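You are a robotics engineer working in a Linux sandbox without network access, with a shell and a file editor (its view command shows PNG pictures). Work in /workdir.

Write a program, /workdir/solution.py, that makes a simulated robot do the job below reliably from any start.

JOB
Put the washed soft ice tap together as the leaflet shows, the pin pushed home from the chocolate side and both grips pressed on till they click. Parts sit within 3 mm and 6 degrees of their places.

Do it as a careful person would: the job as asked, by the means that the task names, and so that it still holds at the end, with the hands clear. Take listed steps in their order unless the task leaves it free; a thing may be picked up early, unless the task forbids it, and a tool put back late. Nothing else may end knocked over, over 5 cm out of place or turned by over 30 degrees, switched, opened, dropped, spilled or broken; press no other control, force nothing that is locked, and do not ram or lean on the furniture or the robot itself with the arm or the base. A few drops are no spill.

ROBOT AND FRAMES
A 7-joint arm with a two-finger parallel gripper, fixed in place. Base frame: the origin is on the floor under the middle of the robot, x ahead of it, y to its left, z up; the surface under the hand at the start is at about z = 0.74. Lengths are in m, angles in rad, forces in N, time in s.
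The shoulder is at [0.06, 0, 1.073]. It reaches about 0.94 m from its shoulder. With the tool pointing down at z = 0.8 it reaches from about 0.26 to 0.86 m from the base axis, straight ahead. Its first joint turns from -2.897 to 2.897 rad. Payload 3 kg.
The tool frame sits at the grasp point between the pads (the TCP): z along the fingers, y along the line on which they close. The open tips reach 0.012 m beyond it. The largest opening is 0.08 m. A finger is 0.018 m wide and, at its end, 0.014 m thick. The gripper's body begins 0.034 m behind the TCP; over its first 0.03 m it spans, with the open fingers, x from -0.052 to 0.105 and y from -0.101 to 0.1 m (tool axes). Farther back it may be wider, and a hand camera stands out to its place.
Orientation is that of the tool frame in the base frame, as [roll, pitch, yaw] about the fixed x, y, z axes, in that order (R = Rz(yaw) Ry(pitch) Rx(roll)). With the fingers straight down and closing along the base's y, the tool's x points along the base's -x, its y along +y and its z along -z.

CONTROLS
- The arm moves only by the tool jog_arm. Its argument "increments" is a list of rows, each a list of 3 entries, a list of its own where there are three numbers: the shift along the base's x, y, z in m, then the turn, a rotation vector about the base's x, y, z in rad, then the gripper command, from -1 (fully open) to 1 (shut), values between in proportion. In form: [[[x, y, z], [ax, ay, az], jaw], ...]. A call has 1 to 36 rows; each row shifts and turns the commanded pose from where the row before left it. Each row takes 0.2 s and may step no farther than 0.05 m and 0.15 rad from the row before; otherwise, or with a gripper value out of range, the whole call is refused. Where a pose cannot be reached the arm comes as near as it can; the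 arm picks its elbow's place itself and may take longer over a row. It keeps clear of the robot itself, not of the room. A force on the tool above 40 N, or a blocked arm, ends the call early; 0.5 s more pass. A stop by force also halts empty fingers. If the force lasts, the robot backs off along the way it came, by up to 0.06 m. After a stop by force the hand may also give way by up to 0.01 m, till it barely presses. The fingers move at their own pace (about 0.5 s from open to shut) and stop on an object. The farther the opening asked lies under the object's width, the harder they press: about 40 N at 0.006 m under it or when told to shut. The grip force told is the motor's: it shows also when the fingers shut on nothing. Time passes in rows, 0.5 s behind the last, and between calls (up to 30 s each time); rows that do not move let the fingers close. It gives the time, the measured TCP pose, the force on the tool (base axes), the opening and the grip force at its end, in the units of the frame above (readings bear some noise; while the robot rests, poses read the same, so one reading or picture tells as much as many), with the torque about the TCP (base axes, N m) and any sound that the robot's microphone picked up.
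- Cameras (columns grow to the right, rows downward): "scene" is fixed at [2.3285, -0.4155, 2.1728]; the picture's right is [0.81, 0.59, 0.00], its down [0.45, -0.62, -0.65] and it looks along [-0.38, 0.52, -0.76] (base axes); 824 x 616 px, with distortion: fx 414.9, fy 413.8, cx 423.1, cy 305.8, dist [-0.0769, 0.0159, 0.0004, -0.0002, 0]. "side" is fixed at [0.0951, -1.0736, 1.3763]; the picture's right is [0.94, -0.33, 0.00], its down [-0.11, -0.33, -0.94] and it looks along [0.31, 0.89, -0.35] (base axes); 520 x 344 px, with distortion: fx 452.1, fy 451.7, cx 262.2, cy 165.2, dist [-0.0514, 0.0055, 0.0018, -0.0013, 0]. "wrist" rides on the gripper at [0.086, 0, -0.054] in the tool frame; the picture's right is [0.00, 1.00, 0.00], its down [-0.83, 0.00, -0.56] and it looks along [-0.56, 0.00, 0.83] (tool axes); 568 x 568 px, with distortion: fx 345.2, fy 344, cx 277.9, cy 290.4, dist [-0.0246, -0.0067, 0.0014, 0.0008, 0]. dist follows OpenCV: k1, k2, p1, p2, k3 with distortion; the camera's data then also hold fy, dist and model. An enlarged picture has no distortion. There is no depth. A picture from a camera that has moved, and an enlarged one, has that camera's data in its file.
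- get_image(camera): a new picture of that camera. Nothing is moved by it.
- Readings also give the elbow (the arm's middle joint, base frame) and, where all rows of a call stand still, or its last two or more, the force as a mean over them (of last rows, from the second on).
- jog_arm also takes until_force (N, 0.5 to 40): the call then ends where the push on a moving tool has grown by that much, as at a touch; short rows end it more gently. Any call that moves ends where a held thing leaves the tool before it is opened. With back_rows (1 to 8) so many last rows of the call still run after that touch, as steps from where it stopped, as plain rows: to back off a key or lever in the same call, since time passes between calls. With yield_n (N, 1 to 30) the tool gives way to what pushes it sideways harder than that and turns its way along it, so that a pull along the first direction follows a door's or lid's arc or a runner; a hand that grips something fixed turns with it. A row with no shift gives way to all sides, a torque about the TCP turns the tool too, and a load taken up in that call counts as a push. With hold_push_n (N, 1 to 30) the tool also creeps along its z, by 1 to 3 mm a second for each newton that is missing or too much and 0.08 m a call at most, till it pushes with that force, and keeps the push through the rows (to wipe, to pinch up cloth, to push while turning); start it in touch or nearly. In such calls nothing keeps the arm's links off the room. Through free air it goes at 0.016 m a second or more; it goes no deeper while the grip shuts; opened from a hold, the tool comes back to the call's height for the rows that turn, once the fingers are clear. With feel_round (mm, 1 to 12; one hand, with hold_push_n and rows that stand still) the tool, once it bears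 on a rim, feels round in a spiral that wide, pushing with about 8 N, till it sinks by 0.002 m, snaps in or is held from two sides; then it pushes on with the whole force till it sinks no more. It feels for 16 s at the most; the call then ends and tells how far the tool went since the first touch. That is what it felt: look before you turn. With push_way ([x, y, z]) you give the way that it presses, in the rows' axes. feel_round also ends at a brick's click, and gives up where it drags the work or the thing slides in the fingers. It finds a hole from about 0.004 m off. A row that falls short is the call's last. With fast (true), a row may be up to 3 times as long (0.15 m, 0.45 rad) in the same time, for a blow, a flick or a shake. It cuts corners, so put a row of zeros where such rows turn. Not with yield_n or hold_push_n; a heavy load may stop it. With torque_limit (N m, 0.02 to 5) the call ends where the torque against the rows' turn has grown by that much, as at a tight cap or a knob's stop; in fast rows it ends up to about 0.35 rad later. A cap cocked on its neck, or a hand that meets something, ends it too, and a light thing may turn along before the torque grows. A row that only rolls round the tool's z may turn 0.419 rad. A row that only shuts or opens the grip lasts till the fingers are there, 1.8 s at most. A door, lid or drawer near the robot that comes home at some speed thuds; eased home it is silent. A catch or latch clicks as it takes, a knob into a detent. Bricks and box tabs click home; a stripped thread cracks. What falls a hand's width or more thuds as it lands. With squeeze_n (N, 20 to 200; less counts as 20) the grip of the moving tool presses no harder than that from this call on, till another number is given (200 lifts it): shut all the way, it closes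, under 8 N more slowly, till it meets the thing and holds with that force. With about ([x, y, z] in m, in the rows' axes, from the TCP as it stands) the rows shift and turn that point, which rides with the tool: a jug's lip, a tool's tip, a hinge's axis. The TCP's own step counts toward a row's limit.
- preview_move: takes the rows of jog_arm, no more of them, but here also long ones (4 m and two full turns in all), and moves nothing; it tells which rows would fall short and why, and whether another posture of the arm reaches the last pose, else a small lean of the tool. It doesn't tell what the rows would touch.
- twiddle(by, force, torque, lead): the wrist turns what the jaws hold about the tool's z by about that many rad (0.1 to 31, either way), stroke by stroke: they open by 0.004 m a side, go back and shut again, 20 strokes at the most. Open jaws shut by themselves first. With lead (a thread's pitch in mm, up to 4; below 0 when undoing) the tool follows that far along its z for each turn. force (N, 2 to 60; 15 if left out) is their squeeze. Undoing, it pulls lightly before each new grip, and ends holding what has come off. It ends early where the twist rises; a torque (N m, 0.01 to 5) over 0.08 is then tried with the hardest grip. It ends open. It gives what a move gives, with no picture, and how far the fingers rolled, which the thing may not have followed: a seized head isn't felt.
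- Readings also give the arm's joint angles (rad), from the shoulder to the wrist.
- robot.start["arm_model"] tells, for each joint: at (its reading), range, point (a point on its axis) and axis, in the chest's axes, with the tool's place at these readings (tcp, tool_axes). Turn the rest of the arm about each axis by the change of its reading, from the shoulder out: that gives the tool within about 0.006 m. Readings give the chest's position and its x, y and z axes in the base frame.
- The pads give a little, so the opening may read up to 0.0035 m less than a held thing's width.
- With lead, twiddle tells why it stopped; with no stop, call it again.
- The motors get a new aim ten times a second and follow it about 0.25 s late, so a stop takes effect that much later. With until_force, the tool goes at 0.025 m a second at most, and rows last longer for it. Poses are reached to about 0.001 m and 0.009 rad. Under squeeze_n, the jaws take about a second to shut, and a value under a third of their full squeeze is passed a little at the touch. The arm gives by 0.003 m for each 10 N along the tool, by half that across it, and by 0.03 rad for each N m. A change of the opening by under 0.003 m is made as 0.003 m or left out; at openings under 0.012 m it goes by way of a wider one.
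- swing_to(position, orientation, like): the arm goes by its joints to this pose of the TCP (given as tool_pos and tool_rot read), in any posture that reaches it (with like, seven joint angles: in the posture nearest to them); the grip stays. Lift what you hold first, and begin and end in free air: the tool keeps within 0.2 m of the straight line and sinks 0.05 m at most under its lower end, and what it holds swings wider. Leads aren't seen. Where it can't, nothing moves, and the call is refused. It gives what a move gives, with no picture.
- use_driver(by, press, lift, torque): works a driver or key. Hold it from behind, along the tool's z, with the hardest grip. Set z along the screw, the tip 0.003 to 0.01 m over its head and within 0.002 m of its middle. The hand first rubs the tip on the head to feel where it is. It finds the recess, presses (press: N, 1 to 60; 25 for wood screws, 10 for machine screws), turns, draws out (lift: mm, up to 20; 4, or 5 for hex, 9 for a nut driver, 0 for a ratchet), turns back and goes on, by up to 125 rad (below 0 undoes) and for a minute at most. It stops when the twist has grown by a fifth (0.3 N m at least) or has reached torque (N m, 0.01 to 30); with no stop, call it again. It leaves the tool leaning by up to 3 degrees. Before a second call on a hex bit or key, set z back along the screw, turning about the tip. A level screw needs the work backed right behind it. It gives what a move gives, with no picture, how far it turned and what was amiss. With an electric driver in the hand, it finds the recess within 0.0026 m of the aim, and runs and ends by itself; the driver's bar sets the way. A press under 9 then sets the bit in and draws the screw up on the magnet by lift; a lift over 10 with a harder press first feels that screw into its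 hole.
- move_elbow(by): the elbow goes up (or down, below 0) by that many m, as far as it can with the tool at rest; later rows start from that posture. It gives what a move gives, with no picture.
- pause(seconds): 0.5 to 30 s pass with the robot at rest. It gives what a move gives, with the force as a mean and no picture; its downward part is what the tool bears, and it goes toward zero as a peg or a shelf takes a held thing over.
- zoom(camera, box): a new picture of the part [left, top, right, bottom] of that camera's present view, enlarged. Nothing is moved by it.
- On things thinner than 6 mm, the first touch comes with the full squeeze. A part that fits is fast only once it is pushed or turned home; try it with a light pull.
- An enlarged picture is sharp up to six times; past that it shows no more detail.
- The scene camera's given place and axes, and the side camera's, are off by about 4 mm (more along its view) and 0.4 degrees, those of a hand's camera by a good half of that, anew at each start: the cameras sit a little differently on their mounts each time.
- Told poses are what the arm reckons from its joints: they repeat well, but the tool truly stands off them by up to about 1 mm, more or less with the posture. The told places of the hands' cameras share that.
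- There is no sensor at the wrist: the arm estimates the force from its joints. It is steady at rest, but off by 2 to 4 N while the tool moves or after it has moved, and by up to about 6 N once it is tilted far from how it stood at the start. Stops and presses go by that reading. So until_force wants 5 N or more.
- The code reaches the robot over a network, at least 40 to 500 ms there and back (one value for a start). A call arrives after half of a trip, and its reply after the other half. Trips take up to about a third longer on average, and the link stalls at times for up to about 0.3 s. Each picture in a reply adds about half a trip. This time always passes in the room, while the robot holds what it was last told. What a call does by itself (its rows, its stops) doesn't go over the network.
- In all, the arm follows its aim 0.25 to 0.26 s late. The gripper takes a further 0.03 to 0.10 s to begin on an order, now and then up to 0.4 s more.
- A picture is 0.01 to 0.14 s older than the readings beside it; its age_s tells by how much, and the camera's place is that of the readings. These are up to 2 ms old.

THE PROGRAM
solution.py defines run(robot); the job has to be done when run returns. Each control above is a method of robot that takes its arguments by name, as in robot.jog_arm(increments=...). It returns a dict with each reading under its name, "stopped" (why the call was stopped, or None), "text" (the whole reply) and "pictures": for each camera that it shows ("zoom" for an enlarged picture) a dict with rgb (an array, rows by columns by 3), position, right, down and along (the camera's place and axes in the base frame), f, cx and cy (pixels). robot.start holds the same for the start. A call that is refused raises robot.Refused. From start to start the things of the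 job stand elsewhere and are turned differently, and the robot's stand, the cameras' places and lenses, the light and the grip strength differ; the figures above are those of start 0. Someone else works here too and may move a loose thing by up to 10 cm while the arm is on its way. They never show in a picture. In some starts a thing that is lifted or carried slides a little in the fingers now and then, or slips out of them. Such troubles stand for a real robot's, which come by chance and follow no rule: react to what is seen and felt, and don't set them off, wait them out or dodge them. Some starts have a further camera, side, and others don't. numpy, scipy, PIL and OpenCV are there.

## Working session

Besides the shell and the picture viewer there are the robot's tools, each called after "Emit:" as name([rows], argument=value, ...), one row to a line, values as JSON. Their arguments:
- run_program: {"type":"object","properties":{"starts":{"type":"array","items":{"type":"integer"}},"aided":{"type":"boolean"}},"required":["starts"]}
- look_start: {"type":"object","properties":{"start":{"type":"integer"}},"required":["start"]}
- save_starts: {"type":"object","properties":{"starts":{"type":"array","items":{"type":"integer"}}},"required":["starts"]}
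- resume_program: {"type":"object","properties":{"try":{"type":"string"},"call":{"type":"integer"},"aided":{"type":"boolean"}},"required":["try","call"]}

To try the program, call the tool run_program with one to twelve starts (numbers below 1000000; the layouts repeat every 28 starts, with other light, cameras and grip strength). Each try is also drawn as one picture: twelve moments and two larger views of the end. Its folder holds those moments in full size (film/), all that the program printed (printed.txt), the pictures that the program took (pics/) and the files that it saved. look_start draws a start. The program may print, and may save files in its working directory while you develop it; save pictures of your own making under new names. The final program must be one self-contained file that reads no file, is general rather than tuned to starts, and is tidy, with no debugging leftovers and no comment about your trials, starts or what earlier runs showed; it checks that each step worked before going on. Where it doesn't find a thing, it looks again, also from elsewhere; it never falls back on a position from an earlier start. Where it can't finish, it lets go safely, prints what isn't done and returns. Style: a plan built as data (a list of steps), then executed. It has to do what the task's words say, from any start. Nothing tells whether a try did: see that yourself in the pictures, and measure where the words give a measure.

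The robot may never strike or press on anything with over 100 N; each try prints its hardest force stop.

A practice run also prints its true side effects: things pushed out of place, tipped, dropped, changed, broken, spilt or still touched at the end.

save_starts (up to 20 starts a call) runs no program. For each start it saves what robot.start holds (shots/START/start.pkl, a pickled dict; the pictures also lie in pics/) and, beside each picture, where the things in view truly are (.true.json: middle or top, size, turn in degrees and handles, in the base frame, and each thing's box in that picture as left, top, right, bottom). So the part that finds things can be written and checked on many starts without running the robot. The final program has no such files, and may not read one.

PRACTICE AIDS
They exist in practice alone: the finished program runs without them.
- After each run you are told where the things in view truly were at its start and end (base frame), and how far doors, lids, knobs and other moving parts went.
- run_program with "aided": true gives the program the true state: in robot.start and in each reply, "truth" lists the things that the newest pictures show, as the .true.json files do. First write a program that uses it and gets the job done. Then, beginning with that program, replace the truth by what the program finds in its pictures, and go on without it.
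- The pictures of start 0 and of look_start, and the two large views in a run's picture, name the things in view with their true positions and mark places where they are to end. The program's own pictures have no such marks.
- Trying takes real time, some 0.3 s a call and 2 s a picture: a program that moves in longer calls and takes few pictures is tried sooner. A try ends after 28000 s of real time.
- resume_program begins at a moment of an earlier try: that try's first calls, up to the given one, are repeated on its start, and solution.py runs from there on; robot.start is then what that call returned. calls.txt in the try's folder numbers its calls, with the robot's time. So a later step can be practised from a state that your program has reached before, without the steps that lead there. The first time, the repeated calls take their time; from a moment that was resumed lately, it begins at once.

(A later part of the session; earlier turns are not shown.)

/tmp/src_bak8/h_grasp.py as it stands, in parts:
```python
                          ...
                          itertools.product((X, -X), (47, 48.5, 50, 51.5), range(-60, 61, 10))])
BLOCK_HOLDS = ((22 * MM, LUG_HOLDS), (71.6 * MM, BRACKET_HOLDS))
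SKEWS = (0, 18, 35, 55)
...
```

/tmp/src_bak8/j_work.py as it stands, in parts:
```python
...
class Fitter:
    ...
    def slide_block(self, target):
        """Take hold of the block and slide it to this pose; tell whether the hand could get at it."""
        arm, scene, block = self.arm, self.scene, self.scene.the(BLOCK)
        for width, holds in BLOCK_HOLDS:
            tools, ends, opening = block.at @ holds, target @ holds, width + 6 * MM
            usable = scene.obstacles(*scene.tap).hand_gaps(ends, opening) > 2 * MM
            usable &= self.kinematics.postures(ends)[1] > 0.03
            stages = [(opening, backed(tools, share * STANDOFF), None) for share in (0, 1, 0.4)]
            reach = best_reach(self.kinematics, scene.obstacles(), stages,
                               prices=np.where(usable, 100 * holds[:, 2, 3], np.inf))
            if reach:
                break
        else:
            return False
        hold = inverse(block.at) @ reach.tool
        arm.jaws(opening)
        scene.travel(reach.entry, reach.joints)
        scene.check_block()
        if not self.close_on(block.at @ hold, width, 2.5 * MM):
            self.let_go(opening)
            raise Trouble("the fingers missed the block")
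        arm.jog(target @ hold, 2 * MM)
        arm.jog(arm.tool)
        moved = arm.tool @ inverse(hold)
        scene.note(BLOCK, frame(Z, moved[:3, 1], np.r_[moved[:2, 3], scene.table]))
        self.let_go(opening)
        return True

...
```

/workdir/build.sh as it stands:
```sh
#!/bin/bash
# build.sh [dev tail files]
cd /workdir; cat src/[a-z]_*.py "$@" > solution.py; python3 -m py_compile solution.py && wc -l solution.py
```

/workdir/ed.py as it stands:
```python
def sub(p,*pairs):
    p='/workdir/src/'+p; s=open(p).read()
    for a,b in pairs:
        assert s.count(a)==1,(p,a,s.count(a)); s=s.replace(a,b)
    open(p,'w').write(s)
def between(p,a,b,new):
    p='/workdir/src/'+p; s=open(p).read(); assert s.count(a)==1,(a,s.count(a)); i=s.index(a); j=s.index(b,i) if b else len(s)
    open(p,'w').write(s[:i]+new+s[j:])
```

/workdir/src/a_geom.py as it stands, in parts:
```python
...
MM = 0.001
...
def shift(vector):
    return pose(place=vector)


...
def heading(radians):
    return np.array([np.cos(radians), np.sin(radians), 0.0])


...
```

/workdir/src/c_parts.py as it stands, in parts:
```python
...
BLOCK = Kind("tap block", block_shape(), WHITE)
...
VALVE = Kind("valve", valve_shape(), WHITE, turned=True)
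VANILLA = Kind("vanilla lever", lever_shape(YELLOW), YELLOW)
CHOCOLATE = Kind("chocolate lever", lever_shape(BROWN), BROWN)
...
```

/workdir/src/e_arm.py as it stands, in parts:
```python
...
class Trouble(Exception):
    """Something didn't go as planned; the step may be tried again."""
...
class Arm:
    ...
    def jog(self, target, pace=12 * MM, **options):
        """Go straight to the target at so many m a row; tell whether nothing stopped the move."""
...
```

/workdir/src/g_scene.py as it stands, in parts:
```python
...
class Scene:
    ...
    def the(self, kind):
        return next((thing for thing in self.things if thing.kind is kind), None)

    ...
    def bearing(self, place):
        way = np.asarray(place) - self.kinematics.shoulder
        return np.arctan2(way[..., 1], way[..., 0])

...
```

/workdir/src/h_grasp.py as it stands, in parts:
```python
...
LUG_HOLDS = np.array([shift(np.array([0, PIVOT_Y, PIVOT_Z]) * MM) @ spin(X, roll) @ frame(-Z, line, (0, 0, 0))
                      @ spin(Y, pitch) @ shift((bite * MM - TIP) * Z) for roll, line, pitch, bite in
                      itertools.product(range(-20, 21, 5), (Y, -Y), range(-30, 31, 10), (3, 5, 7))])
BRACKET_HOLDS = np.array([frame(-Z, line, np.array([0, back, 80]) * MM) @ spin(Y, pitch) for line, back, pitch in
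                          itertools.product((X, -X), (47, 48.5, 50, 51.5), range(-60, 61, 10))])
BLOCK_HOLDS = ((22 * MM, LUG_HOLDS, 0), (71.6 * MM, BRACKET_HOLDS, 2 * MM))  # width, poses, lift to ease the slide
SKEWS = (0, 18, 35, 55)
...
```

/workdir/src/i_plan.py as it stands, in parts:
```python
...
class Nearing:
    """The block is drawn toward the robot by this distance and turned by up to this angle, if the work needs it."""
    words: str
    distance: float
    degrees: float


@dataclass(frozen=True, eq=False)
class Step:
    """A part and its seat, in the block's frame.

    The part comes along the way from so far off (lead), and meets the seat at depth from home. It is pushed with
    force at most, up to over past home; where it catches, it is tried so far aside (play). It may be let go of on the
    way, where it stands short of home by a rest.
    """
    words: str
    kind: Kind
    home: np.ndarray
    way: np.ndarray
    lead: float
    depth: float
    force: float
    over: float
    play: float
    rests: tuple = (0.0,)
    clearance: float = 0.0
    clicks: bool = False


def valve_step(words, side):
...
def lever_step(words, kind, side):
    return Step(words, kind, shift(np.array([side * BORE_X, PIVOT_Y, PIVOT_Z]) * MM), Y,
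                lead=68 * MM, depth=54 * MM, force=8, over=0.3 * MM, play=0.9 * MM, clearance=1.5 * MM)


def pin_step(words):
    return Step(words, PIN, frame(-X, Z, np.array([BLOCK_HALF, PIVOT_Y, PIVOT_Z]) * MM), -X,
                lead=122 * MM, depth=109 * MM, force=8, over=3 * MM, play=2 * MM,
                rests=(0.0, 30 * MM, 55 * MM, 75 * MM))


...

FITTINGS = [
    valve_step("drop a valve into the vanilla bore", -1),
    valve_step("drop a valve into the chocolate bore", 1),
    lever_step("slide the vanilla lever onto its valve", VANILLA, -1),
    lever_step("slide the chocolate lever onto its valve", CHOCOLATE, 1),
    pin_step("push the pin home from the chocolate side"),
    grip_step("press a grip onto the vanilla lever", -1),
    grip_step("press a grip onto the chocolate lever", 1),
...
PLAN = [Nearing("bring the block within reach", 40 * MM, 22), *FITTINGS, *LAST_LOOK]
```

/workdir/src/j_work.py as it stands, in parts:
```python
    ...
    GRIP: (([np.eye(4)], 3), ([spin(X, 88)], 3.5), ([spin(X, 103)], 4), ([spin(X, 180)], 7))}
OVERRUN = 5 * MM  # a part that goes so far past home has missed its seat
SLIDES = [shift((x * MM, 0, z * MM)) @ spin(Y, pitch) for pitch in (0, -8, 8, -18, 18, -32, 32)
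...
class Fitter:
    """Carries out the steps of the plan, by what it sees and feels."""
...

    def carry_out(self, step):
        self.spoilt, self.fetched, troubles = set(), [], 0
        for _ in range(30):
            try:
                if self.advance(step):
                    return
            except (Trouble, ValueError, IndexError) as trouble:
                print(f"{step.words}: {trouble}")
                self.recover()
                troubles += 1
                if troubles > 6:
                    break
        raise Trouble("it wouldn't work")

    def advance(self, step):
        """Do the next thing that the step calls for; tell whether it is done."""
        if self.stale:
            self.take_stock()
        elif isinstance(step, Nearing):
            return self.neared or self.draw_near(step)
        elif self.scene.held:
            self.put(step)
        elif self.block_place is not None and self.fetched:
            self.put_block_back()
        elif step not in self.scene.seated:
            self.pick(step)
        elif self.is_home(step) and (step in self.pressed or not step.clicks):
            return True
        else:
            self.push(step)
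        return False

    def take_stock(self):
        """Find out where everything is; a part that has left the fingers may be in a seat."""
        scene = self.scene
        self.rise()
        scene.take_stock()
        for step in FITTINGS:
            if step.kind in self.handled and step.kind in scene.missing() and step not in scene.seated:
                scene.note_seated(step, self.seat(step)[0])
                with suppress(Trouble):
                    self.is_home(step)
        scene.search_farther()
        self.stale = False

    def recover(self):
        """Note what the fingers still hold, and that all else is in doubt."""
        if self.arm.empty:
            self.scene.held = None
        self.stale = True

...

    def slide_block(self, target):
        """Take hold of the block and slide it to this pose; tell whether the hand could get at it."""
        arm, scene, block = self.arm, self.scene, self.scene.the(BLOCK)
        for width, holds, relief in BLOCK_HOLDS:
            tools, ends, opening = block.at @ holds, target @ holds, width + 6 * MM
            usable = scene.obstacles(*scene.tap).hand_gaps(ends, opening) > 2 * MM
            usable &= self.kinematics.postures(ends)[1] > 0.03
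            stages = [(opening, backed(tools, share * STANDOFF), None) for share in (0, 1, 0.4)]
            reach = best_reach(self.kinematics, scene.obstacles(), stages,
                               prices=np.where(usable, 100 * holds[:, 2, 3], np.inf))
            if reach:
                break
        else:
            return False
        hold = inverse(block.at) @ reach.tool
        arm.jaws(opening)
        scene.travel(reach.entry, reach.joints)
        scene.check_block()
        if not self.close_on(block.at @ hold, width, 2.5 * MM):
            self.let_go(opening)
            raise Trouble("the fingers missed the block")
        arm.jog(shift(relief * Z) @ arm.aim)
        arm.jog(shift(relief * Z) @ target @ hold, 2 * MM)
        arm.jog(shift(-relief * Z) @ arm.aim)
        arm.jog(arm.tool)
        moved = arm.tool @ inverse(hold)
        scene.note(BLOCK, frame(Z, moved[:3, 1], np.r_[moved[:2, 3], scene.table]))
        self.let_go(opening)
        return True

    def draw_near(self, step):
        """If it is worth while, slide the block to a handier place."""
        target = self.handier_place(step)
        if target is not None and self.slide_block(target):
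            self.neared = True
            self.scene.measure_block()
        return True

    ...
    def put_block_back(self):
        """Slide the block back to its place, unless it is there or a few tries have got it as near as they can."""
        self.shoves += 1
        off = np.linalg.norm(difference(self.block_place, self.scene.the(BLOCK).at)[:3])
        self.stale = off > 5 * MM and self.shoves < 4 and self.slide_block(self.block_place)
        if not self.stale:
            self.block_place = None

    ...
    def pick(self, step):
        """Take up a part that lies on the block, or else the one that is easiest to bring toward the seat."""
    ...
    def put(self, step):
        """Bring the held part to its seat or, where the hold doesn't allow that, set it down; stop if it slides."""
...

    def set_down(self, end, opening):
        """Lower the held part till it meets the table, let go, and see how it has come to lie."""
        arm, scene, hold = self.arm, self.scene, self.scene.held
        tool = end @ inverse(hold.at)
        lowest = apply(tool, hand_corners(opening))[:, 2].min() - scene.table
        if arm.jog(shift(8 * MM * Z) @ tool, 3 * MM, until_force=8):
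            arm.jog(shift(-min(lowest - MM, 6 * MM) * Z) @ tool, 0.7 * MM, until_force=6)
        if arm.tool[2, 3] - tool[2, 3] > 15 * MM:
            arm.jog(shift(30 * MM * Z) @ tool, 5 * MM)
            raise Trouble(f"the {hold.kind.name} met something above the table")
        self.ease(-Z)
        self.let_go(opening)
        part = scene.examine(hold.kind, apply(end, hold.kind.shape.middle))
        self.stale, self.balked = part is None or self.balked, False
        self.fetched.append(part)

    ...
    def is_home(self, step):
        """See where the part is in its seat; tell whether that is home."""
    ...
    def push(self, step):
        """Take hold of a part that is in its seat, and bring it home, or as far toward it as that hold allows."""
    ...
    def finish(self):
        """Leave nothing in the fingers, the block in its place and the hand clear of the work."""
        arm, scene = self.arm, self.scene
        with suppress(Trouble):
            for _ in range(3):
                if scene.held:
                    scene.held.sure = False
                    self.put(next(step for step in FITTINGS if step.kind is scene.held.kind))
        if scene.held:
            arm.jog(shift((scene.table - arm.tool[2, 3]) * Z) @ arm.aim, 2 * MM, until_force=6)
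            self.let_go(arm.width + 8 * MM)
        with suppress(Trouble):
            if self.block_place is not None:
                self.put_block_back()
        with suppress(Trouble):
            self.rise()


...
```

```bash
cd /workdir; grep -n "passed its limit\|blocked" runs/030_start5/log.txt runs/030_start23/log.txt | cut -c1-170; echo; grep -v "^   [0-9]" runs/030_start23/log.txt | grep -v "^  fit recognise\|^EXAMINE\|examine ->" | cut -c1-150 | awk '/PICK push the pin/{f=1} f' | head -90
```

```text
runs/030_start5/log.txt:510:   389 782s jog_a 34  p[402.  597.6 853.5] F[-0.7 -1.7  0.2] w20.4 g40 stopped in row 15: the force on the tool passed its limit at 40 N (the 
runs/030_start5/log.txt:569:   440 880s jog_a 23  p[402.3 599.2 854.4] F[-0.3  0.4  3. ] w20.1 g40 stopped in row 5: the force on the tool passed its limit at 40 N (the r
runs/030_start5/log.txt:628:   491 978s jog_a 22  p[406.5 606.7 853.7] F[ 0.9 -0.8  0.3] w20.1 g40 stopped in row 8: the force on the tool passed its limit at 40 N (the r
runs/030_start23/log.txt:389:   298 590s jog_a 34  p[398.2 585.9 863.2] F[-1.1 -4.1 -3. ] w20.2 g42 stopped in row 19: the force on the tool passed its limit at 40 N (the
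runs/030_start23/log.txt:443:   346 684s jog_a 33  p[401.1 591.1 863.6] F[-2.9 -5.3 -0.5] w20.2 g42 stopped in row 23: the force on the tool passed its limit at 40 N (the

PICK push the pin home from the chocolate side cpu155
GRASP grasp z[0.97 0.   0.26] p[ -4.   0. -17.] c0.4 reach z[-0.18  0.19 -0.97] c0.4 o34 cpu156
  fit grasp q0.89 at[480.9 368.2 760.9] tilt90 d[-0.3  0.2  0.1][0.1 0.  0. ] true[ 0.1 -0.2  1.1]
  fit check_hold q0.87 at[480.7 368.1 806.2] tilt90 d[-0.   0.   0.5][ 0.2  0.2 -0.2] true[ 0.3 -0.1  0.8]
  fit check_hold q0.87 at[481.  367.8 806.3] tilt90 d[ 0.3 -0.3  0.6][ 0.2  0.2 -0.2] true[-0.   0.2  0.7]
PUT push the pin home from the chocolate side cpu156
INJECT pin [-76.  86. 139.]
TROUBLE in put: injected drop
RECOVER cpu159
SURVEY cpu159
MEASURE_BLOCK cpu162
FIND_PARTS cpu167
SEARCH_FARTHER cpu174
PICK push the pin home from the chocolate side cpu174
GRASP grasp z[1. 0. 0.] p[ -4.   0. -12.] c0.3 reach z[ 0.03 -0.02 -1.  ] c0.3 o41 askew cpu181
  fit grasp q0.70 at[403.7 468.3 756.6] tilt91 d[-0.7  0.5 -0. ][0.7 0.5 0.3] true[-0.7 -1.3  1.4]
  fit check_hold q0.57 at[390.9 455.5 800.2] tilt92 d[ 0.2 -0.3 -1.1][-0.5 -0.6  0.1] true[ 2.1 -1.5  2.8]
  fit check_hold q0.90 at[391.6 455.1 801. ] tilt91 d[ 0.9 -0.7 -0.4][0.5 0.7 0.1] true[ 1.4 -1.1  2. ]
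PUT push the pin home from the chocolate side cpu181
  fit check_hold q0.91 at[165.  479.3 777.2] tilt92 d[-0.3  0.8 -0. ][-0.1  0.3  0.3] true[-2.  -1.3  2.8]
  fit check_hold q0.91 at[164.9 479.2 777.2] tilt92 d[-0.4  0.7  0.1][-0.2  0.4  0.3] true[-1.9 -1.2  2.8]
SET_DOWN 0.025 cpu182
PICK push the pin home from the chocolate side cpu186
GRASP grasp z[0.97 0.   0.26] p[ -7.   0. -18.] c0.8 reach z[ 0.18  0.12 -0.98] c0.4 o34 cpu187
  fit grasp q0.61 at[165.2 477.1 746.1] tilt92 d[ 0.5  0.1 -0.1][ 0.1 -0.1 -0.2] true[-1.2  0.9 -0.1]
  fit check_hold q0.79 at[164.8 476.7 790.5] tilt93 d[-0.2  0.1 -0.6][-0.3  0.6  0. ] true[-0.8  0.3  0.5]
  fit check_hold q0.76 at[164.5 476.5 789.7] tilt94 d[-0.5 -0.  -1.4][-0.7  1.2  0. ] true[-0.5  0.5  1.3]
PUT push the pin home from the chocolate side cpu187
   REFUSED swing_to it found no way there; nothing moved
TROUBLE in put: a move ended early: out of reach, approached as far as the arm can
RECOVER cpu187
SURVEY cpu187
MEASURE_BLOCK cpu192
FIND_PARTS cpu197
SEARCH_FARTHER cpu197
PUT push the pin home from the chocolate side cpu197
   REFUSED swing_to it found no way there; nothing moved
  fit check_block q0.92 at[392.5 560.5 800.2] tilt0 d[-0.4  0.8  0. ][-0.   0.   0.1] true[ 0.5 -0.5 -0.2]
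  fit check_hold q0.86 at[285.2 634.8 850.3] tilt90 d[0.1 0.1 0.5][-0.  -0.1  0.1] true[-0.2  0.2 -0.3]
  fit check_hold q0.87 at[285.5 634.7 850.3] tilt90 d[ 0.3 -0.   0.5][-0.  -0.1  0.1] true[-0.5  0.3 -0.3]
INSERT push the pin home from the chocolate side 0.0 0.026 cpu199
  miss -> [ 0.4  0.9 -0.3]
PRESS push the pin home from the chocolate side 0.0 cpu199
  press -> -1.2
IS_HOME push the pin home from the chocolate side cpu199
  fit check_block q0.88 at[392.8 560.  800.3] tilt0 d[ 0.2 -0.5  0. ][ 0.  0. -0.] true[ 0.2 -0.  -0.3]
  fit is_home q0.79 at[395.3 582.7 849.1] tilt90 d[ 0.1  0.1 -0.2][-0.2 -0.4  0.1] true[ 0.7  0.3 -1.1]
  is_home -> True
PICK press a grip onto the vanilla lever cpu200
GRASP grasp z[ 0.  0. -1.] p[-0.  0. 19.] c0.0 reach z[ 0. -0. -1.] c0.0 o40 cpu201
  fit grasp q0.92 at[168.1 643.5 764.6] tilt1 d[-0.   0.3  0.4][-0.5  0.4  0.1] true[-0.1 -0.5 -0.6]
  fit check_hold q0.95 at[167.2 643.7 809.7] tilt1 d[-0.8 -0.   0.1][-0.4  0.5 -0. ] true[ 0.8  0.3 -0.7]
  fit check_hold q0.95 at[167.1 643.5 809.8] tilt1 d[-0.9 -0.2  0.2][-0.4  0.5 -0. ] true[ 0.9  0.5 -0.8]
PUT press a grip onto the vanilla lever cpu201
  fit check_block q0.87 at[392.9 560.2 800.4] tilt0 d[0.2 0.2 0.2][ 0.  -0.  -0.2] true[ 0.1 -0.2 -0.4]
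  fit check_hold q0.93 at[427.5 567.4 954.2] tilt0 d[-0.4 -0.  -0.1][-0.  0. -0.] true[ 0.5 -0.4 -1.2]
  fit check_hold q0.92 at[427.4 567.4 954.2] tilt0 d[-0.5 -0.1 -0.1][-0. -0. -0.] true[ 0.6 -0.4 -1.2]
INSERT press a grip onto the vanilla lever 0.0 0.033 cpu201
  miss -> [-0.  0.  0.]
PRESS press a grip onto the vanilla lever 0.0 cpu201
  press -> -9.2
  fit check_hold q0.94 at[427.9 567.4 934.3] tilt0 d[ 0.1  0.  -0. ][-0. -0. -0.] true[ 1.1 -0.4 -0.3]
  fit check_hold q0.95 at[428.  567.4 934.3] tilt0 d[ 0.2  0.  -0.1][-0. -0. -0.] true[ 1.  -0.4 -0.3]
  miss -> [-0.  -0.1 -0. ]
PRESS press a grip onto the vanilla lever 0.0 cpu201
  press -> -8.7
  fit check_hold q0.93 at[426.3 567.4 934.4] tilt0 d[-0.  -0.3  0.1][-0.  0.  0.] true[ 0.7 -0.4 -0.4]
  fit check_hold q0.94 at[426.2 567.4 934.4] tilt0 d[-0.1 -0.3  0.1][-0. -0.  0.] true[ 0.8 -0.4 -0.4]
  miss -> [0.1 0.2 0. ]
PRESS press a grip onto the vanilla lever 0.0 cpu202
  press -> -9.0
  fit check_hold q0.93 at[429.2 567.1 935.1] tilt0 d[0.1 0.2 0. ][ 0.  -0.1 -0. ] true[ 0.8 -0.1 -1.1]
  fit check_hold q0.95 at[429.2 567.1 935.1] tilt0 d[ 0.2  0.2 -0. ][ 0.  -0.1 -0. ] true[ 0.8 -0.1 -1.1]
  miss -> [-0. -0. -0.]
PRESS press a grip onto the vanilla lever 0.0 cpu202
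  press -> -9.3
  fit check_hold q0.95 at[427.  566.  934.1] tilt0 d[-0.1  0.   0.2][-0.   0.1 -0. ] true[ 1.   0.  -0.1]
  fit check_hold q0.94 at[427.  566.  934.2] tilt0 d[-0.1  0.   0.2][-0.   0.1 -0. ] true[ 1.   0.  -0.2]
  miss -> [0. 0. 0.]
PRESS press a grip onto the vanilla lever 0.0 cpu202
  press -> -9.4
  fit check_hold q0.93 at[427.8 568.3 934.8] tilt0 d[-0.1 -0.2  0. ][-0. -0.  0.] true[ 1.2 -0.3 -0.8]
  fit check_hold q0.93 at[427.8 568.2 934.8] tilt0 d[-0.2 -0.2  0.1][-0. -0.  0.] true[ 1.2 -0.2 -0.8]
  miss -> [-0.  0.  0.]
PRESS press a grip onto the vanilla lever 0.0 cpu202
  press -> -9.0
  fit check_hold q0.93 at[425.  568.8 934.3] tilt0 d[ 0.   0.2 -0. ][ 0. -0. -0.] true[ 1.   0.2 -0.3]
  fit check_hold q0.93 at[425.1 568.8 934.3] tilt0 d[ 0.1  0.2 -0.1][ 0. -0. -0.] true[ 0.9  0.2 -0.3]
  miss -> [ 0. -0. -0.]
PRESS press a grip onto the vanilla lever 0.0 cpu202
```

```bash
cd /workdir; sed -n 372,395p runs/030_start23/log.txt | cut -c1-175; echo ...; sed -n 432,448p runs/030_start23/log.txt | cut -c1-175; echo; sed -n 498,513p runs/030_start5/log.txt | cut -c1-175
```

```text
   285 561s jog_a 20 {'until_force': 6} p[164.3 472.  778.9] F[-1.7 -0.6  1. ] w10.6 g42 stopped in row 15: the force on the tool changed by as much as was asked; the commande
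   286 562s jog_a 1  p[164.3 472.  778.9] F[-1.6 -0.3  0.4] w19.6 g0  
   287 564s jog_a 9  p[174.9 465.8 822.4] F[-0.2 -1.2 -1.6] w19.6 g0  
EXAMINE chocolate lever [156. 440. 765.] cpu106
   288 566s swing 0  p[182.3 450.4 899.6] F[-1.6  0.6 -0.6] w19.6 g0  
  fit recognise q0.88 at[156.1 438.7 763.3] tilt95 d[-0.  -1.  -1.3][ 1.1 -0.4  3. ] true[0.9 0.3 1.7]
   290 571s swing 0  p[135.6 419.6 899.2] F[-0.3  0.1 -0.3] w19.6 g0  
  fit recognise q0.85 at[156.8 438.7 764.9] tilt95 d[ 0.7 -0.9  0.4][ 1.1 -0.3  2.9] true[0.2 0.3 0.1]
  examine -> chocolate lever
PUT_BLOCK_BACK cpu108
SLIDE_BLOCK cpu108
   292 574s jog_a 1  p[135.7 419.6 899.1] F[-0.3  0.2 -0.4] w27.6 g0  
   293 577s swing 0  p[361.1 586.  911.9] F[-1.8  0.  -0.5] w27.6 g0  
  fit check_block q0.79 at[380.6 540.2 799.4] tilt0 d[ 0.4 -0.  -0.3][0.  0.  0.1] true[-0.6 -0.2  0.6]
   295 580s jog_a 9 {'until_force': 10} p[374.9 573.4 881.1] F[-1.8  0.4  0.4] w27.6 g0  
   296 584s jog_a 20 {'until_force': 8} p[387.3 562.6 856. ] F[-1.7 -0.6  0.2] w27.6 g0  
   297 585s jog_a 1  p[386.8 562.3 856.4] F[ 0.  -2.7  1.1] w21.4 g42  
   298 590s jog_a 34  p[398.2 585.9 863.2] F[-1.1 -4.1 -3. ] w20.2 g42 stopped in row 19: the force on the tool passed its limit at 40 N (the readings are from after the stop)
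   299 591s jog_a 1  p[396.5 582.5 863. ] F[-4.5 -8.8  2.7] w29.7 g6  {'stops so far': '1, the hardest at 40 N'}
   300 594s jog_a 9  p[382.4 602.8 902.8] F[-1.   1.2 -1.9] w28.3 g0  {'stops so far': '1, the hardest at 40 N'}
  slide_block -> True
   301 596s swing 0  p[ 331.9  507.4 1120.9] F[-0.3  1.2 -0.4] w28.3 g0  {'stops so far': '1, the hardest at 40 N'}
SURVEY cpu109
   303 597s jog_a 1  p[ 331.7  507.1 1120.8] F[-0.5  1.5 -0.1] w14.3 g0  {'stops so far': '1, the hardest at 40 N'}
...
  examine -> grip
FIND_PARTS cpu123
SEARCH_FARTHER cpu123
PUT_BLOCK_BACK cpu123
SLIDE_BLOCK cpu123
   340 665s jog_a 1  p[159.2 781.6 890.9] F[-1.9  0.1  0.2] w28.3 g0  {'stops so far': '1, the hardest at 40 N'}
   341 670s swing 0  p[361.2 586.2 912. ] F[-1.4  0.3 -0.7] w28.3 g0  {'stops so far': '1, the hardest at 40 N'}
  fit check_block q0.74 at[380.7 541.2 799.7] tilt0 d[ 0.5  0.4 -0.2][0.  0.  0.1] true[-0.7 -0.2  0.3]
   343 672s jog_a 9 {'until_force': 10} p[375.5 574.3 881.7] F[-1.6  0.9 -1.7] w28.3 g0  {'stops so far': '1, the hardest at 40 N'}
   344 677s jog_a 20 {'until_force': 8} p[386.6 564.1 856.3] F[-1.2  1.1 -1.4] w28.3 g0  {'stops so far': '1, the hardest at 40 N'}
   345 678s jog_a 1  p[386.3 563.5 856.1] F[-1.6  1.2 -1.1] w21.4 g42  {'stops so far': '1, the hardest at 40 N'}
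   346 684s jog_a 33  p[401.1 591.1 863.6] F[-2.9 -5.3 -0.5] w20.2 g42 stopped in row 23: the force on the tool passed its limit at 40 N (the readings are from after the stop)
   347 685s jog_a 1  p[399.9 588.2 863. ] F[-6.9 -9.   1.2] w29.7 g6  {'stops so far': '2, the hardest at 40 N'}
   348 687s jog_a 9  p[384.5 608.4 902.4] F[-1.7  0.2 -1.4] w28.3 g0  {'stops so far': '2, the hardest at 40 N'}
  slide_block -> True
   349 690s swing 0  p[ 331.   507.8 1121.8] F[-0.9 -0.3 -0.6] w28.3 g0  {'stops so far': '2, the hardest at 40 N'}
SURVEY cpu123

  fit recognise q0.90 at[228.8 413.8 749.4] tilt93 d[1.8 0.2 0.6][ 0.3 -1.2  0.1] true[ 0.2  0.2 -1.4]
   381 766s swing 0  p[210.1 395.8 900.2] F[1.6 0.2 1.4] w19.5 g0  
  fit recognise q0.88 at[228.3 413.7 748.3] tilt93 d[ 1.3  0.1 -0.5][ 0.2 -1.   0.2] true[ 0.7  0.3 -0.3]
  examine -> vanilla lever
PUT_BLOCK_BACK cpu133
SLIDE_BLOCK cpu133
   383 768s jog_a 1  p[210.1 395.8 900.3] F[1.5 0.1 1.4] w28.5 g0  
   384 770s swing 0  p[391.  578.9 918.9] F[-0.8  0.7 -0.4] w28.5 g0  
  fit check_block q0.91 at[401.7 560.4 800.4] tilt0 d[ 0.2  0.3 -0.1][0. 0. 0.] true[ 0.3 -0.4 -0.4]
   386 772s jog_a 9 {'until_force': 10} p[390.5 578.8 884.4] F[ 0.1 -1.   2.4] w28.5 g0  
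   387 777s jog_a 20 {'until_force': 8} p[391.  578.5 853.8] F[-0.1  0.  -0.1] w28.5 g0  
   388 778s jog_a 1  p[390.9 578.6 853.8] F[-0.3  0.4 -0.1] w20.4 g40  
   389 782s jog_a 34  p[402.  597.6 853.5] F[-0.7 -1.7  0.2] w20.4 g40 stopped in row 15: the force on the tool passed its limit at 40 N (the readings are from after the stop)
   390 782s jog_a 1  p[402.  597.6 853.5] F[ 0.6 -1.3  0.4] w28.2 g0  {'stops so far': '1, the hardest at 40 N'}
   391 785s jog_a 9  p[402.1 597.9 898.4] F[0.4 0.2 0.4] w28.2 g0  {'stops so far': '1, the hardest at 40 N'}
  slide_block -> True
```

View /workdir/runs/030_start23/film.png

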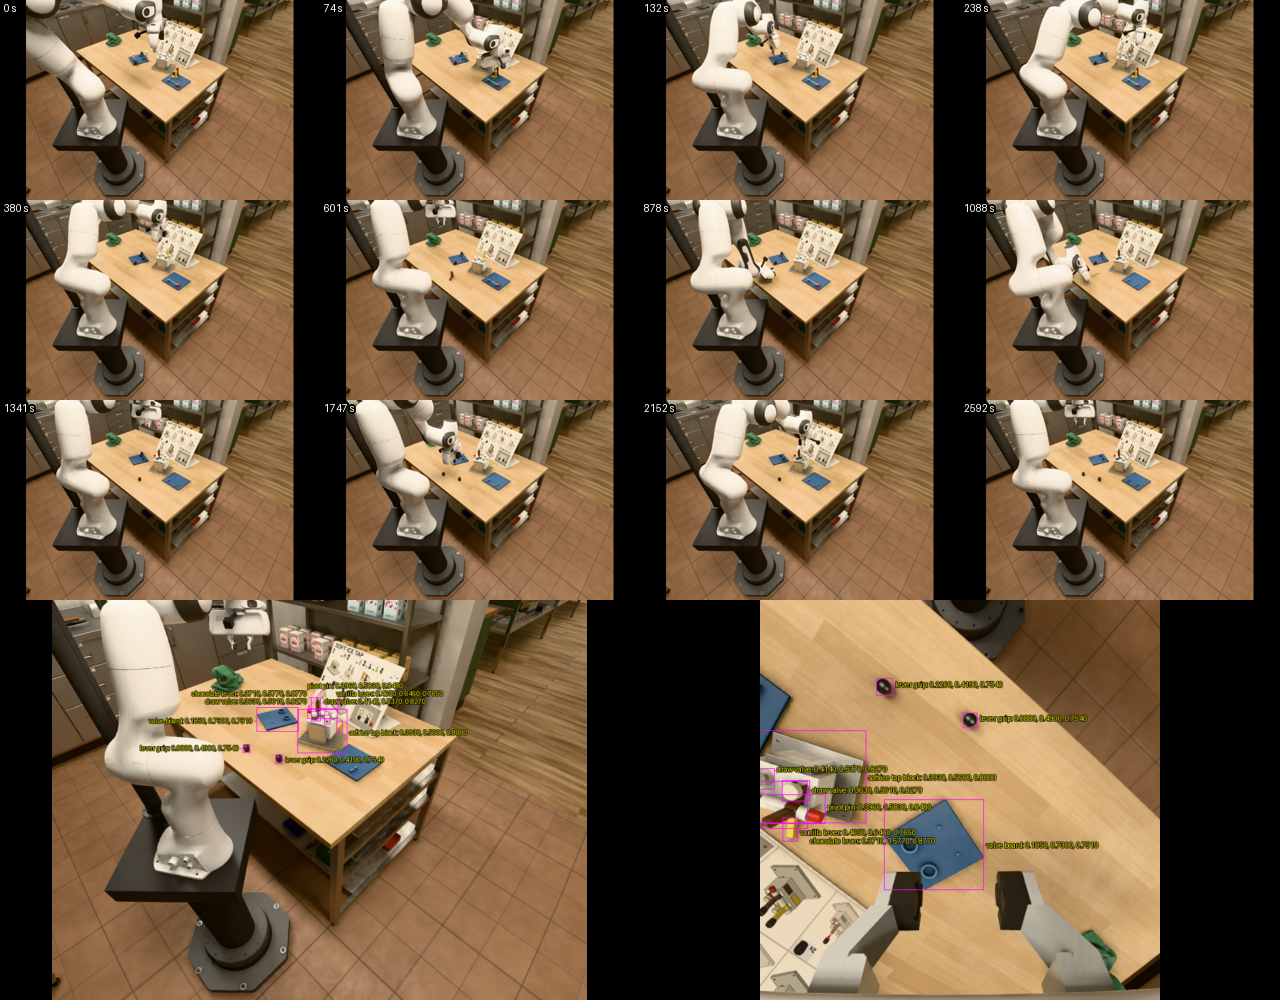

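```bash
cd /workdir; cat > /tmp/e4.py <<'E'
from ed import *
between('j_work.py',"    def carry_out(self, step):","    def take_stock(self):",'''    def carry_out(self, step):
        self.spoilt, self.fetched, troubles = set(), [], 0
        agenda = self.agenda(step)
        for _ in range(40):
            try:
                if self.stale:
                    self.take_stock()
                    agenda = self.agenda(step)
                if self.advance(agenda[0]):
                    del agenda[0]
            except (Trouble, ValueError, IndexError) as trouble:
                print(f"{step.words}: {trouble}")
                self.recover()
                troubles += 1
            if not agenda:
                return
            if troubles > 6:
                break
        raise Trouble("it wouldn't work")

    def agenda(self, step):
        """The step and, while its part isn't in the seat, those that have to hold before it."""
        return [step] if step in self.scene.seated else [*step.needs, step]

    def advance(self, step):
        """Do the next thing that the step calls for; tell whether it is done."""
        scene = self.scene
        if isinstance(step, Nearing):
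            return self.neared or self.draw_near(step)
        if scene.held and scene.held.kind is step.kind:
            self.put(step)
        elif self.block_place is not None and self.fetched and not scene.held:
            self.put_block_back()
        elif step in scene.seated and self.is_home(step) and (step in self.pressed or not step.clicks):
            return True
        elif scene.held:
            self.lay_aside()
        elif step in scene.seated:
            self.push(step)
        else:
            self.pick(step)
        return False

''')
sub('j_work.py',
("""                    scene.held.sure = False
                    self.put(next(step for step in FITTINGS if step.kind is scene.held.kind))
""","""                    self.lay_aside()
"""),
("""    def set_down(self, end, opening):
""","""    def lay_aside(self):
        hold = self.scene.held
        hold.sure = False
        self.put(next(step for step in FITTINGS if step.kind is hold.kind))

    def set_down(self, end, opening):
"""),
('''    def slide_block(self, target):
        """Take hold of the block and slide it to this pose; tell whether the hand could get at it."""
''','''    def slide_block(self, target, relief=0.0):
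        """Slide the block to this pose, with the hand raised by the relief; tell whether it could get hold of it."""
'''),
("for width, holds, relief in BLOCK_HOLDS:","for width, holds in BLOCK_HOLDS:"),
("""        arm.jog(shift(relief * Z) @ target @ hold, 2 * MM)
""","""        arm.jog(shift(relief * Z) @ target @ hold, 2 * MM, until_force=28)
"""),
("self.shoves < 4 and self.slide_block(self.block_place)","self.shoves < 4 and self.slide_block(self.block_place, RELIEF)"),
("OVERRUN = 5 * MM ","RELIEF = 4 * MM  # takes so much weight off the block that it doesn't tip when pushed\nOVERRUN = 5 * MM "))
sub('h_grasp.py',("BLOCK_HOLDS = ((22 * MM, LUG_HOLDS, 0), (71.6 * MM, BRACKET_HOLDS, 2 * MM))  # width, poses, lift to ease the slide","BLOCK_HOLDS = ((22 * MM, LUG_HOLDS), (71.6 * MM, BRACKET_HOLDS))"))
sub('i_plan.py',
("""    degrees: float

""","""    degrees: float
    needs: tuple = ()

"""),
("""    way, where it stands short of home by a rest.
""","""    way, where it stands short of home by a rest. The steps that it needs are checked again before it.
"""),
("""    clicks: bool = False
""","""    clicks: bool = False
    needs: tuple = ()
"""),
("def pin_step(words):","def pin_step(words, needs):"),
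("rests=(0.0, 30 * MM, 55 * MM, 75 * MM))","rests=(0.0, 30 * MM, 55 * MM, 75 * MM), needs=needs)"),
("""FITTINGS = [
""","""LEVER_STEPS = (
    lever_step("slide the vanilla lever onto its valve", VANILLA, -1),
    lever_step("slide the chocolate lever onto its valve", CHOCOLATE, 1),
)
FITTINGS = [
"""),
("""    lever_step("slide the vanilla lever onto its valve", VANILLA, -1),
    lever_step("slide the chocolate lever onto its valve", CHOCOLATE, 1),
    pin_step("push the pin home from the chocolate side"),
""","""    *LEVER_STEPS,
    pin_step("push the pin home from the chocolate side", needs=LEVER_STEPS),
"""))
E
python3 /tmp/e4.py; grep -n "SLIDE_BLOCK" -A9 runs/030_start23/log.txt | sed -n 1,12p | cut -c1-150; grep -n "SLIDE_BLOCK" -A9 runs/030_start5/log.txt | sed -n 1,12p | cut -c1-150;  for r in runs/02[3-6]*; do grep -A8 "^SLIDE_BLOCK\|^DRAW_NEAR" $r/log.txt | grep "jog_a [0-9][0-9]  p" | cut -c1-110; done | head -20; sed -n 285,294p runs/030_start23/calls.txt
```

```text
299:SLIDE_BLOCK cpu89
300-   224 438s jog_a 1  p[351.  703.2 938.8] F[ 0.4 -0.2 -1.3] w28.3 g0  
301-   225 442s swing 0  p[396.3 643.1 911.3] F[-2.1  0.1 -0.3] w28.3 g0  
302-  fit check_block q0.81 at[414.9 597.4 799.3] tilt0 d[ 0.   0.1 -0.2][ 0.  0. -0.] true[ 0.1 -0.4  0.7]
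303-   227 444s jog_a 9 {'until_force': 10} p[409.7 630.3 881. ] F[-0.8  0.2 -1.1] w28.3 g0  
304-   228 449s jog_a 20 {'until_force': 8} p[421.2 619.4 856. ] F[-0.7  0.1  0. ] w28.3 g0  
305-   229 450s jog_a 1  p[421.3 619.5 856.3] F[-1.5 -0.6 -0.3] w21.4 g42  
306-   230 457s jog_a 36  p[386.4 562.7 856.8] F[ 3.7  9.3 -2.1] w21.2 g42  
307-   231 458s jog_a 1  p[386.4 562.7 856.8] F[-1.2 -0.9 -1.1] w21.2 g42  
308-   232 459s jog_a 1  p[386.4 562.7 856.8] F[-1.6 -0.2 -2. ] w28.3 g0  
--
382:SLIDE_BLOCK cpu108
410:SLIDE_BLOCK cpu112
411-   307 618s jog_a 1  p[472.9 743.9 966.5] F[ 0.5  1.  -0.3] w28.5 g0  
412-   308 623s swing 0  p[426.9 635.4 919.2] F[0.7 0.8 1.1] w28.5 g0  
413-  fit check_block q0.91 at[437.2 616.5 800.7] tilt0 d[ 0.1  0.4 -0. ][0. 0. 0.] true[ 0.8 -0.5 -0.7]
414-   310 626s jog_a 9 {'until_force': 10} p[427.  635.2 883.6] F[-0.1 -0.6  1.7] w28.5 g0  
415-   311 630s jog_a 20 {'until_force': 8} p[426.9 635.5 853.8] F[-0.7 -0.4  1.8] w28.5 g0  
416-   312 632s jog_a 1  p[427.1 635.2 853.8] F[-0.8 -1.3  2.3] w20.1 g40  
417-   313 639s jog_a 36  p[390.7 578.7 854.4] F[ 5.1 13.  -0.1] w20.4 g40  
418-   314 640s jog_a 1  p[390.7 578.7 854.4] F[0.8 3.4 0.6] w20.4 g40  
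419-   315 641s jog_a 1  p[390.6 578.7 854.3] F[0.1 3.4 0. ] w28.2 g0  
--
503:SLIDE_BLOCK cpu133
285 560.8 s jog_arm
286 561.7 s jog_arm
287 564.1 s jog_arm
288 566.1 s swing_to
289 566.1 s zoom
290 571.4 s swing_to
291 571.4 s zoom
292 573.7 s jog_arm
293 576.9 s swing_to
294 577.0 s zoom
```

```bash
cd /workdir; cat > tail_t.py <<'E'

_ts = Fitter.take_stock
def _ts2(self):
    first = not self.handled
    if first: self.handled = {VALVE, VANILLA}
    _ts(self)
    if first:
        at = self.scene.the(BLOCK).at
        self.block_place = shift(0.068 * heading(self.scene.bearing(at[:3, 3]))) @ at; self.fetched = [None]; self.neared = True
        self.put_block_back()
Fitter.take_stock = _ts2
PLAN[:] = PLAN[:6]
E
./build.sh tail_spy.py tail_dev.py tail_t.py
```

```text
2467 solution.py
```

Emit:
resume_program(try="030_start23", call=291, aided=true)

```text
start 23: the program crashed; ended at 572 s after 0 calls; force stops 0; side effects: none; picture: runs/031_start23/film.png
truly, at the start (base frame, m): soft ice tap block middle [0.415, 0.597, 0.8], turned 154.0 degrees; draw valve middle [0.151, 0.693, 0.789], turned 31.0 degrees; vanilla lever middle [0.492, 0.436, 0.789], turned 70.0 degrees; draw valve middle [0.26, 0.727, 0.789], turned -95.0 degrees; chocolate lever middle [0.509, 0.479, 0.789], turned 43.0 degrees; pivot pin middle [0.481, 0.368, 0.762], turned -45.0 degrees; lever grip middle [0.21, 0.804, 0.764], turned -17.0 degrees; lever grip middle [0.168, 0.643, 0.764], turned 119.0 degrees; lever board middle [0.509, 0.403, 0.752], turned -45.0 degrees
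truly, at the end (base frame, m): soft ice tap block middle [0.38, 0.54, 0.8], turned 154.0 degrees; draw valve middle [0.401, 0.517, 0.827], turned 54.0 degrees; vanilla lever middle [0.41, 0.536, 0.877], turned 154.0 degrees; draw valve middle [0.35, 0.541, 0.827], turned -60.0 degrees; chocolate lever middle [0.157, 0.439, 0.765], turned -12.0 degrees; pivot pin middle [0.481, 0.368, 0.762], turned -45.0 degrees; lever grip middle [0.21, 0.804, 0.764], turned -17.0 degrees; lever grip middle [0.168, 0.643, 0.764], turned 119.0 degrees; valve board middle [0.185, 0.73, 0.751], turned -65.0 degrees; lever board middle [0.509, 0.403, 0.752], turned -45.0 degrees
calls 0 cpu 1 real 0
Traceback (most recent call last):
  File "solution.py", line 2452, in run
    try: _run(ROBOT)
         ~~~~^^^^^^^
  File "solution.py", line 2362, in run
    fitter, done = Fitter(robot), []
                   ~~~~~~^^^^^^^
  File "solution.py", line 1892, in __init__
    self.arm = Arm(robot)
               ~~~^^^^^^^
  File "solution.py", line 1010, in __init__
    self.lens = View(robot.start["pictures"]["wrist"])
                     ~~~~~~~~~~~~~~~~~~~~~~~^^^^^^^^^
KeyError: 'wrist'
```

```bash
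cd /workdir; cat >> tail_t.py <<'E'
_run2 = run
def run(robot):
    robot.start['pictures'] = robot.get_image(camera='wrist')['pictures']
    _run2(robot)
E
./build.sh tail_spy.py tail_dev.py tail_t.py
```

```text
2471 solution.py
```

Emit:
resume_program(try="030_start23", call=291, aided=true)

```text
start 23: the program ran to its end; ended at 1144 s after 289 calls; force stops 1, the hardest at 40 N; side effects: none; picture: runs/032_start23/film.png
truly, at the start (base frame, m): soft ice tap block middle [0.415, 0.597, 0.8], turned 154.0 degrees; draw valve middle [0.151, 0.693, 0.789], turned 31.0 degrees; vanilla lever middle [0.492, 0.436, 0.789], turned 70.0 degrees; draw valve middle [0.26, 0.727, 0.789], turned -95.0 degrees; chocolate lever middle [0.509, 0.479, 0.789], turned 43.0 degrees; pivot pin middle [0.481, 0.368, 0.762], turned -45.0 degrees; lever grip middle [0.21, 0.804, 0.764], turned -17.0 degrees; lever grip middle [0.168, 0.643, 0.764], turned 119.0 degrees; lever board middle [0.509, 0.403, 0.752], turned -45.0 degrees
truly, at the end (base frame, m): soft ice tap block middle [0.414, 0.595, 0.8], turned 154.0 degrees; draw valve middle [0.434, 0.571, 0.827], turned 53.0 degrees; vanilla lever middle [0.443, 0.588, 0.877], turned 154.0 degrees; draw valve middle [0.384, 0.595, 0.827], turned -59.0 degrees; chocolate lever middle [0.392, 0.612, 0.877], turned 154.0 degrees; pivot pin middle [0.417, 0.618, 0.848], turned 154.0 degrees; lever grip middle [0.21, 0.804, 0.764], turned -17.0 degrees; lever grip middle [0.168, 0.643, 0.764], turned 119.0 degrees; valve board middle [0.185, 0.73, 0.751], turned -65.0 degrees; lever board middle [0.509, 0.403, 0.752], turned -45.0 degrees
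calls 287 cpu 91 real 501
```

Emit:
resume_program(try="030_start5", call=382, aided=true)

```text
start 5: the program ran to its end; ended at 1463 s after 344 calls; force stops 0; side effects: none; picture: runs/033_start5/film.png
truly, at the start (base frame, m): soft ice tap block middle [0.438, 0.616, 0.8], turned -151.0 degrees; draw valve middle [0.295, 0.561, 0.752], turned 45.0 degrees; vanilla lever middle [0.57, 0.43, 0.789], turned -3.0 degrees; draw valve middle [0.173, 0.722, 0.789], turned 27.0 degrees; chocolate lever middle [0.515, 0.397, 0.789], turned -172.0 degrees; pivot pin middle [0.51, 0.329, 0.762], turned -49.0 degrees; lever grip middle [0.178, 0.656, 0.764], turned -157.0 degrees; lever grip middle [0.235, 0.677, 0.764], turned -116.0 degrees; valve board middle [0.233, 0.679, 0.751], turned -45.0 degrees
truly, at the end (base frame, m): soft ice tap block middle [0.436, 0.616, 0.8], turned -151.0 degrees; draw valve middle [0.417, 0.592, 0.827], turned 177.0 degrees; vanilla lever middle [0.458, 0.635, 0.877], turned -152.0 degrees; draw valve middle [0.467, 0.619, 0.827], turned -5.0 degrees; chocolate lever middle [0.409, 0.608, 0.877], turned -152.0 degrees; pivot pin middle [0.418, 0.632, 0.848], turned -151.0 degrees; lever grip middle [0.178, 0.656, 0.764], turned -157.0 degrees; lever grip middle [0.235, 0.677, 0.764], turned -116.0 degrees; valve board middle [0.233, 0.679, 0.751], turned -45.0 degrees
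slide the chocolate lever onto its valve: a move ended early: the held thing left the tool; the commanded pose is now the measured one
slide the chocolate lever onto its valve: a move ended early: the held thing left the tool; the commanded pose is now the measured one
calls 343 cpu 139 real 605
```

```bash
cd /workdir; for r in 032_start23 033_start5; do grep -A12 "^SLIDE_BLOCK" runs/$r/log.txt | grep -v "fit \|swing" | cut -c1-190; echo; grep "is_home\|IS_HOME" runs/$r/log.txt | cut -c1-120 | tail -12; done
```

```text
SLIDE_BLOCK 0.004 cpu37
   61 695s jog_a 1  p[427.4 581.7 957.1] F[-0.4  1.   0.3] w77.3 g0  
   65 704s jog_a 9 {'until_force': 10} p[353.2 485.1 847.8] F[-0.4 -0.4  0.2] w77.3 g0  
   66 709s jog_a 20 {'until_force': 8} p[357.5 494.5 818.9] F[-0.7 -0.4 -0.3] w77.3 g0  
   67 710s jog_a 1  p[357.5 494.  819.4] F[-1.4 -0.3  0.9] w72.0 g42  
   68 711s jog_a 1  p[357.2 493.5 819.7] F[-0.4 -0.7 -7.3] w72.0 g42  
   69 718s jog_a 34 {'until_force': 28} p[388.8 545.3 821. ] F[-5.6 -8.1 -4.4] w72.0 g42 stopped in row 33: the force on the tool passed its limit at 40 N (the readings are from after the st
   70 719s jog_a 1  p[388.7 545.  820.5] F[ -7.4 -11.9   2.6] w72.0 g42  {'stops so far': '1, the hardest at 40 N'}
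   71 720s jog_a 1  p[388.6 544.8 820.4] F[-4.2 -7.7 -3.8] w72.0 g42  {'stops so far': '1, the hardest at 40 N'}
   72 721s jog_a 1  p[388.8 545.3 820.8] F[-1.7 -0.3 -0.2] w78.0 g0  {'stops so far': '1, the hardest at 40 N'}
--
SLIDE_BLOCK 0.004 cpu55
   138 851s jog_a 1  p[252.3 429.1 899.7] F[-0.5 -0.7 -1.2] w77.7 g0  {'stops so far': '1, the hardest at 40 N'}
   141 857s jog_a 9 {'until_force': 10} p[383.5 534.9 848.3] F[-1.9 -0.7 -1.4] w77.7 g0  {'stops so far': '1, the hardest at 40 N'}
   142 862s jog_a 20 {'until_force': 8} p[387.8 544.7 820.2] F[-1.3  0.   0.4] w77.7 g0  {'stops so far': '1, the hardest at 40 N'}
   143 863s jog_a 1  p[388.2 544.4 820. ] F[ 0.9 -2.7  0.1] w72.0 g43  {'stops so far': '1, the hardest at 40 N'}
   144 864s jog_a 1  p[387.8 543.3 820.3] F[-0.5 -1.1 -7.6] w72.0 g43  {'stops so far': '1, the hardest at 40 N'}
   145 865s jog_a 5 {'until_force': 28} p[389.1 545.9 820.5] F[ 0.1  1.1 -4.6] w72.0 g42 stopped in row 4: the force on the tool changed by as much as was asked; the commanded pose now lies 
   146 866s jog_a 1  p[389.  545.2 820.4] F[-2.7 -2.2  0. ] w72.0 g42  {'stops so far': '1, the hardest at 40 N'}
   147 867s jog_a 1  p[389.  544.9 820.5] F[-1.4  1.2 -0.1] w72.0 g42  {'stops so far': '1, the hardest at 40 N'}
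   148 868s jog_a 1  p[388.4 544.4 820.5] F[-0.6  0.   0.3] w78.0 g0  {'stops so far': '1, the hardest at 40 N'}
   149 870s jog_a 9  p[381.7 530.3 862.3] F[-0.7 -0.7 -1.5] w78.0 g0  {'stops so far': '1, the hardest at 40 N'}
--
SLIDE_BLOCK 0.004 cpu69
   187 940s jog_a 1  p[158.8 782.  890.9] F[-1.2 -0.9 -1.1] w77.5 g0  {'stops so far': '1, the hardest at 40 N'}
   191 946s jog_a 9 {'until_force': 10} p[384.1 535.7 847.9] F[-0.1 -0.8  1. ] w77.5 g0  {'stops so far': '1, the hardest at 40 N'}
   192 951s jog_a 20 {'until_force': 8} p[389.3 544.7 820.2] F[-0.6 -1.2 -0.1] w77.5 g0  {'stops so far': '1, the hardest at 40 N'}
   193 953s jog_a 1  p[388.7 544.4 819.4] F[-0.5 -1.4  0. ] w72.0 g42  {'stops so far': '1, the hardest at 40 N'}
   194 953s jog_a 1  p[388.4 544.  819.6] F[-1.4 -1.7 -8.1] w72.0 g42  {'stops so far': '1, the hardest at 40 N'}
   195 955s jog_a 5 {'until_force': 28} p[392.  550.  821.1] F[-4.1 -5.4 -9.8] w71.5 g41  {'stops so far': '1, the hardest at 40 N'}
   196 956s jog_a 1  p[391.8 549.4 819.7] F[ -7.9 -13.7   1.4] w72.0 g42  {'stops so far': '1, the hardest at 40 N'}
   197 956s jog_a 1  p[391.8 549.4 819.8] F[-4.4 -2.7 -5.2] w72.0 g42  {'stops so far': '1, the hardest at 40 N'}
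   198 958s jog_a 1  p[392.  549.  819.9] F[ 0.  -0.7 -1.7] w78.0 g0  {'stops so far': '1, the hardest at 40 N'}

IS_HOME slide the chocolate lever onto its valve cpu85
  fit is_home q0.91 at[391.2 611.6 875.1] tilt0 d[ 0.1 -0.6 -0.4][-0.   0.1  0.3] true[ 0.8 -0.6  1.9]
  is_home -> True
IS_HOME slide the vanilla lever onto its valve cpu85
  fit is_home q0.91 at[441.2 586.6 875. ] tilt0 d[-0.2 -1.2 -0.6][-0.2 -0.2  0.1] true[ 0.8 -0.6  2. ]
  is_home -> True
IS_HOME slide the chocolate lever onto its valve cpu86
  fit is_home q0.89 at[391.1 611.7 875. ] tilt0 d[ 0.  -0.6 -0.5][ 0.1  0.2 -0.3] true[ 0.9 -0.7  2. ]
  is_home -> True
IS_HOME push the pin home from the chocolate side cpu91
  fit is_home q0.79 at[417.1 617.9 847.6] tilt89 d[ 0.4  0.1 -0.2][-0.4 -0.7  0.1] true[-0.1  0.1  0.4]
  is_home -> True
SLIDE_BLOCK 0.004 cpu47
   62 899s jog_a 1  p[370.7 549.3 969. ] F[0.6 3.1 1. ] w28.5 g0  
   65 904s jog_a 9 {'until_force': 10} p[391.4 579.  882.7] F[-0.9  1.9  0. ] w28.5 g0  
   66 908s jog_a 20 {'until_force': 8} p[391.4 578.7 853.1] F[1.1 0.3 1.2] w28.5 g0  
   67 909s jog_a 1  p[391.3 578.9 853.2] F[1.  0.3 1.1] w20.4 g40  
   68 910s jog_a 1  p[391.3 578.9 853.2] F[ 3.1  3.7 -6.2] w20.4 g40  
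   69 917s jog_a 34 {'until_force': 28} p[425.6 635.8 853.6] F[-4.3 -6.3 -6. ] w20.4 g40  
   70 918s jog_a 1  p[425.7 635.9 853.7] F[-5.2 -7.4  2. ] w20.4 g40  
   71 919s jog_a 1  p[425.7 635.9 853.7] F[-1.8 -4.3  2. ] w20.4 g40  
   72 920s jog_a 1  p[425.8 636.3 854.1] F[-0.1 -0.5  0.5] w28.2 g0  
   73 923s jog_a 9  p[425.5 635.9 898.2] F[ 1.8  1.2 -0.6] w28.2 g0  

IS_HOME slide the chocolate lever onto its valve cpu135
  fit is_home q0.92 at[408.3 608.7 877.4] tilt0 d[ 0.2  0.5 -0. ][-0.2 -0.  -0.2] true[-0.3 -0.7 -0.4]
  is_home -> True
IS_HOME slide the vanilla lever onto its valve cpu136
  fit is_home q0.92 at[457.4 635.  877.4] tilt0 d[ 0.3 -0.5 -0.1][-0.1 -0.1 -0.2] true[ 0.6 -1.  -0.4]
  is_home -> True
IS_HOME slide the chocolate lever onto its valve cpu136
  fit is_home q0.93 at[408.4 608.7 877.3] tilt0 d[ 0.4  0.3 -0.1][-0.2 -0.  -0.2] true[-0.4 -0.7 -0.3]
  is_home -> True
IS_HOME push the pin home from the chocolate side cpu139
  fit is_home q0.89 at[418.5 632.2 848.9] tilt89 d[ 0.1  0.2 -0.4][ 0.4 -0.7  0.3] true[-0.5 -0.2 -0.9]
  is_home -> True
```

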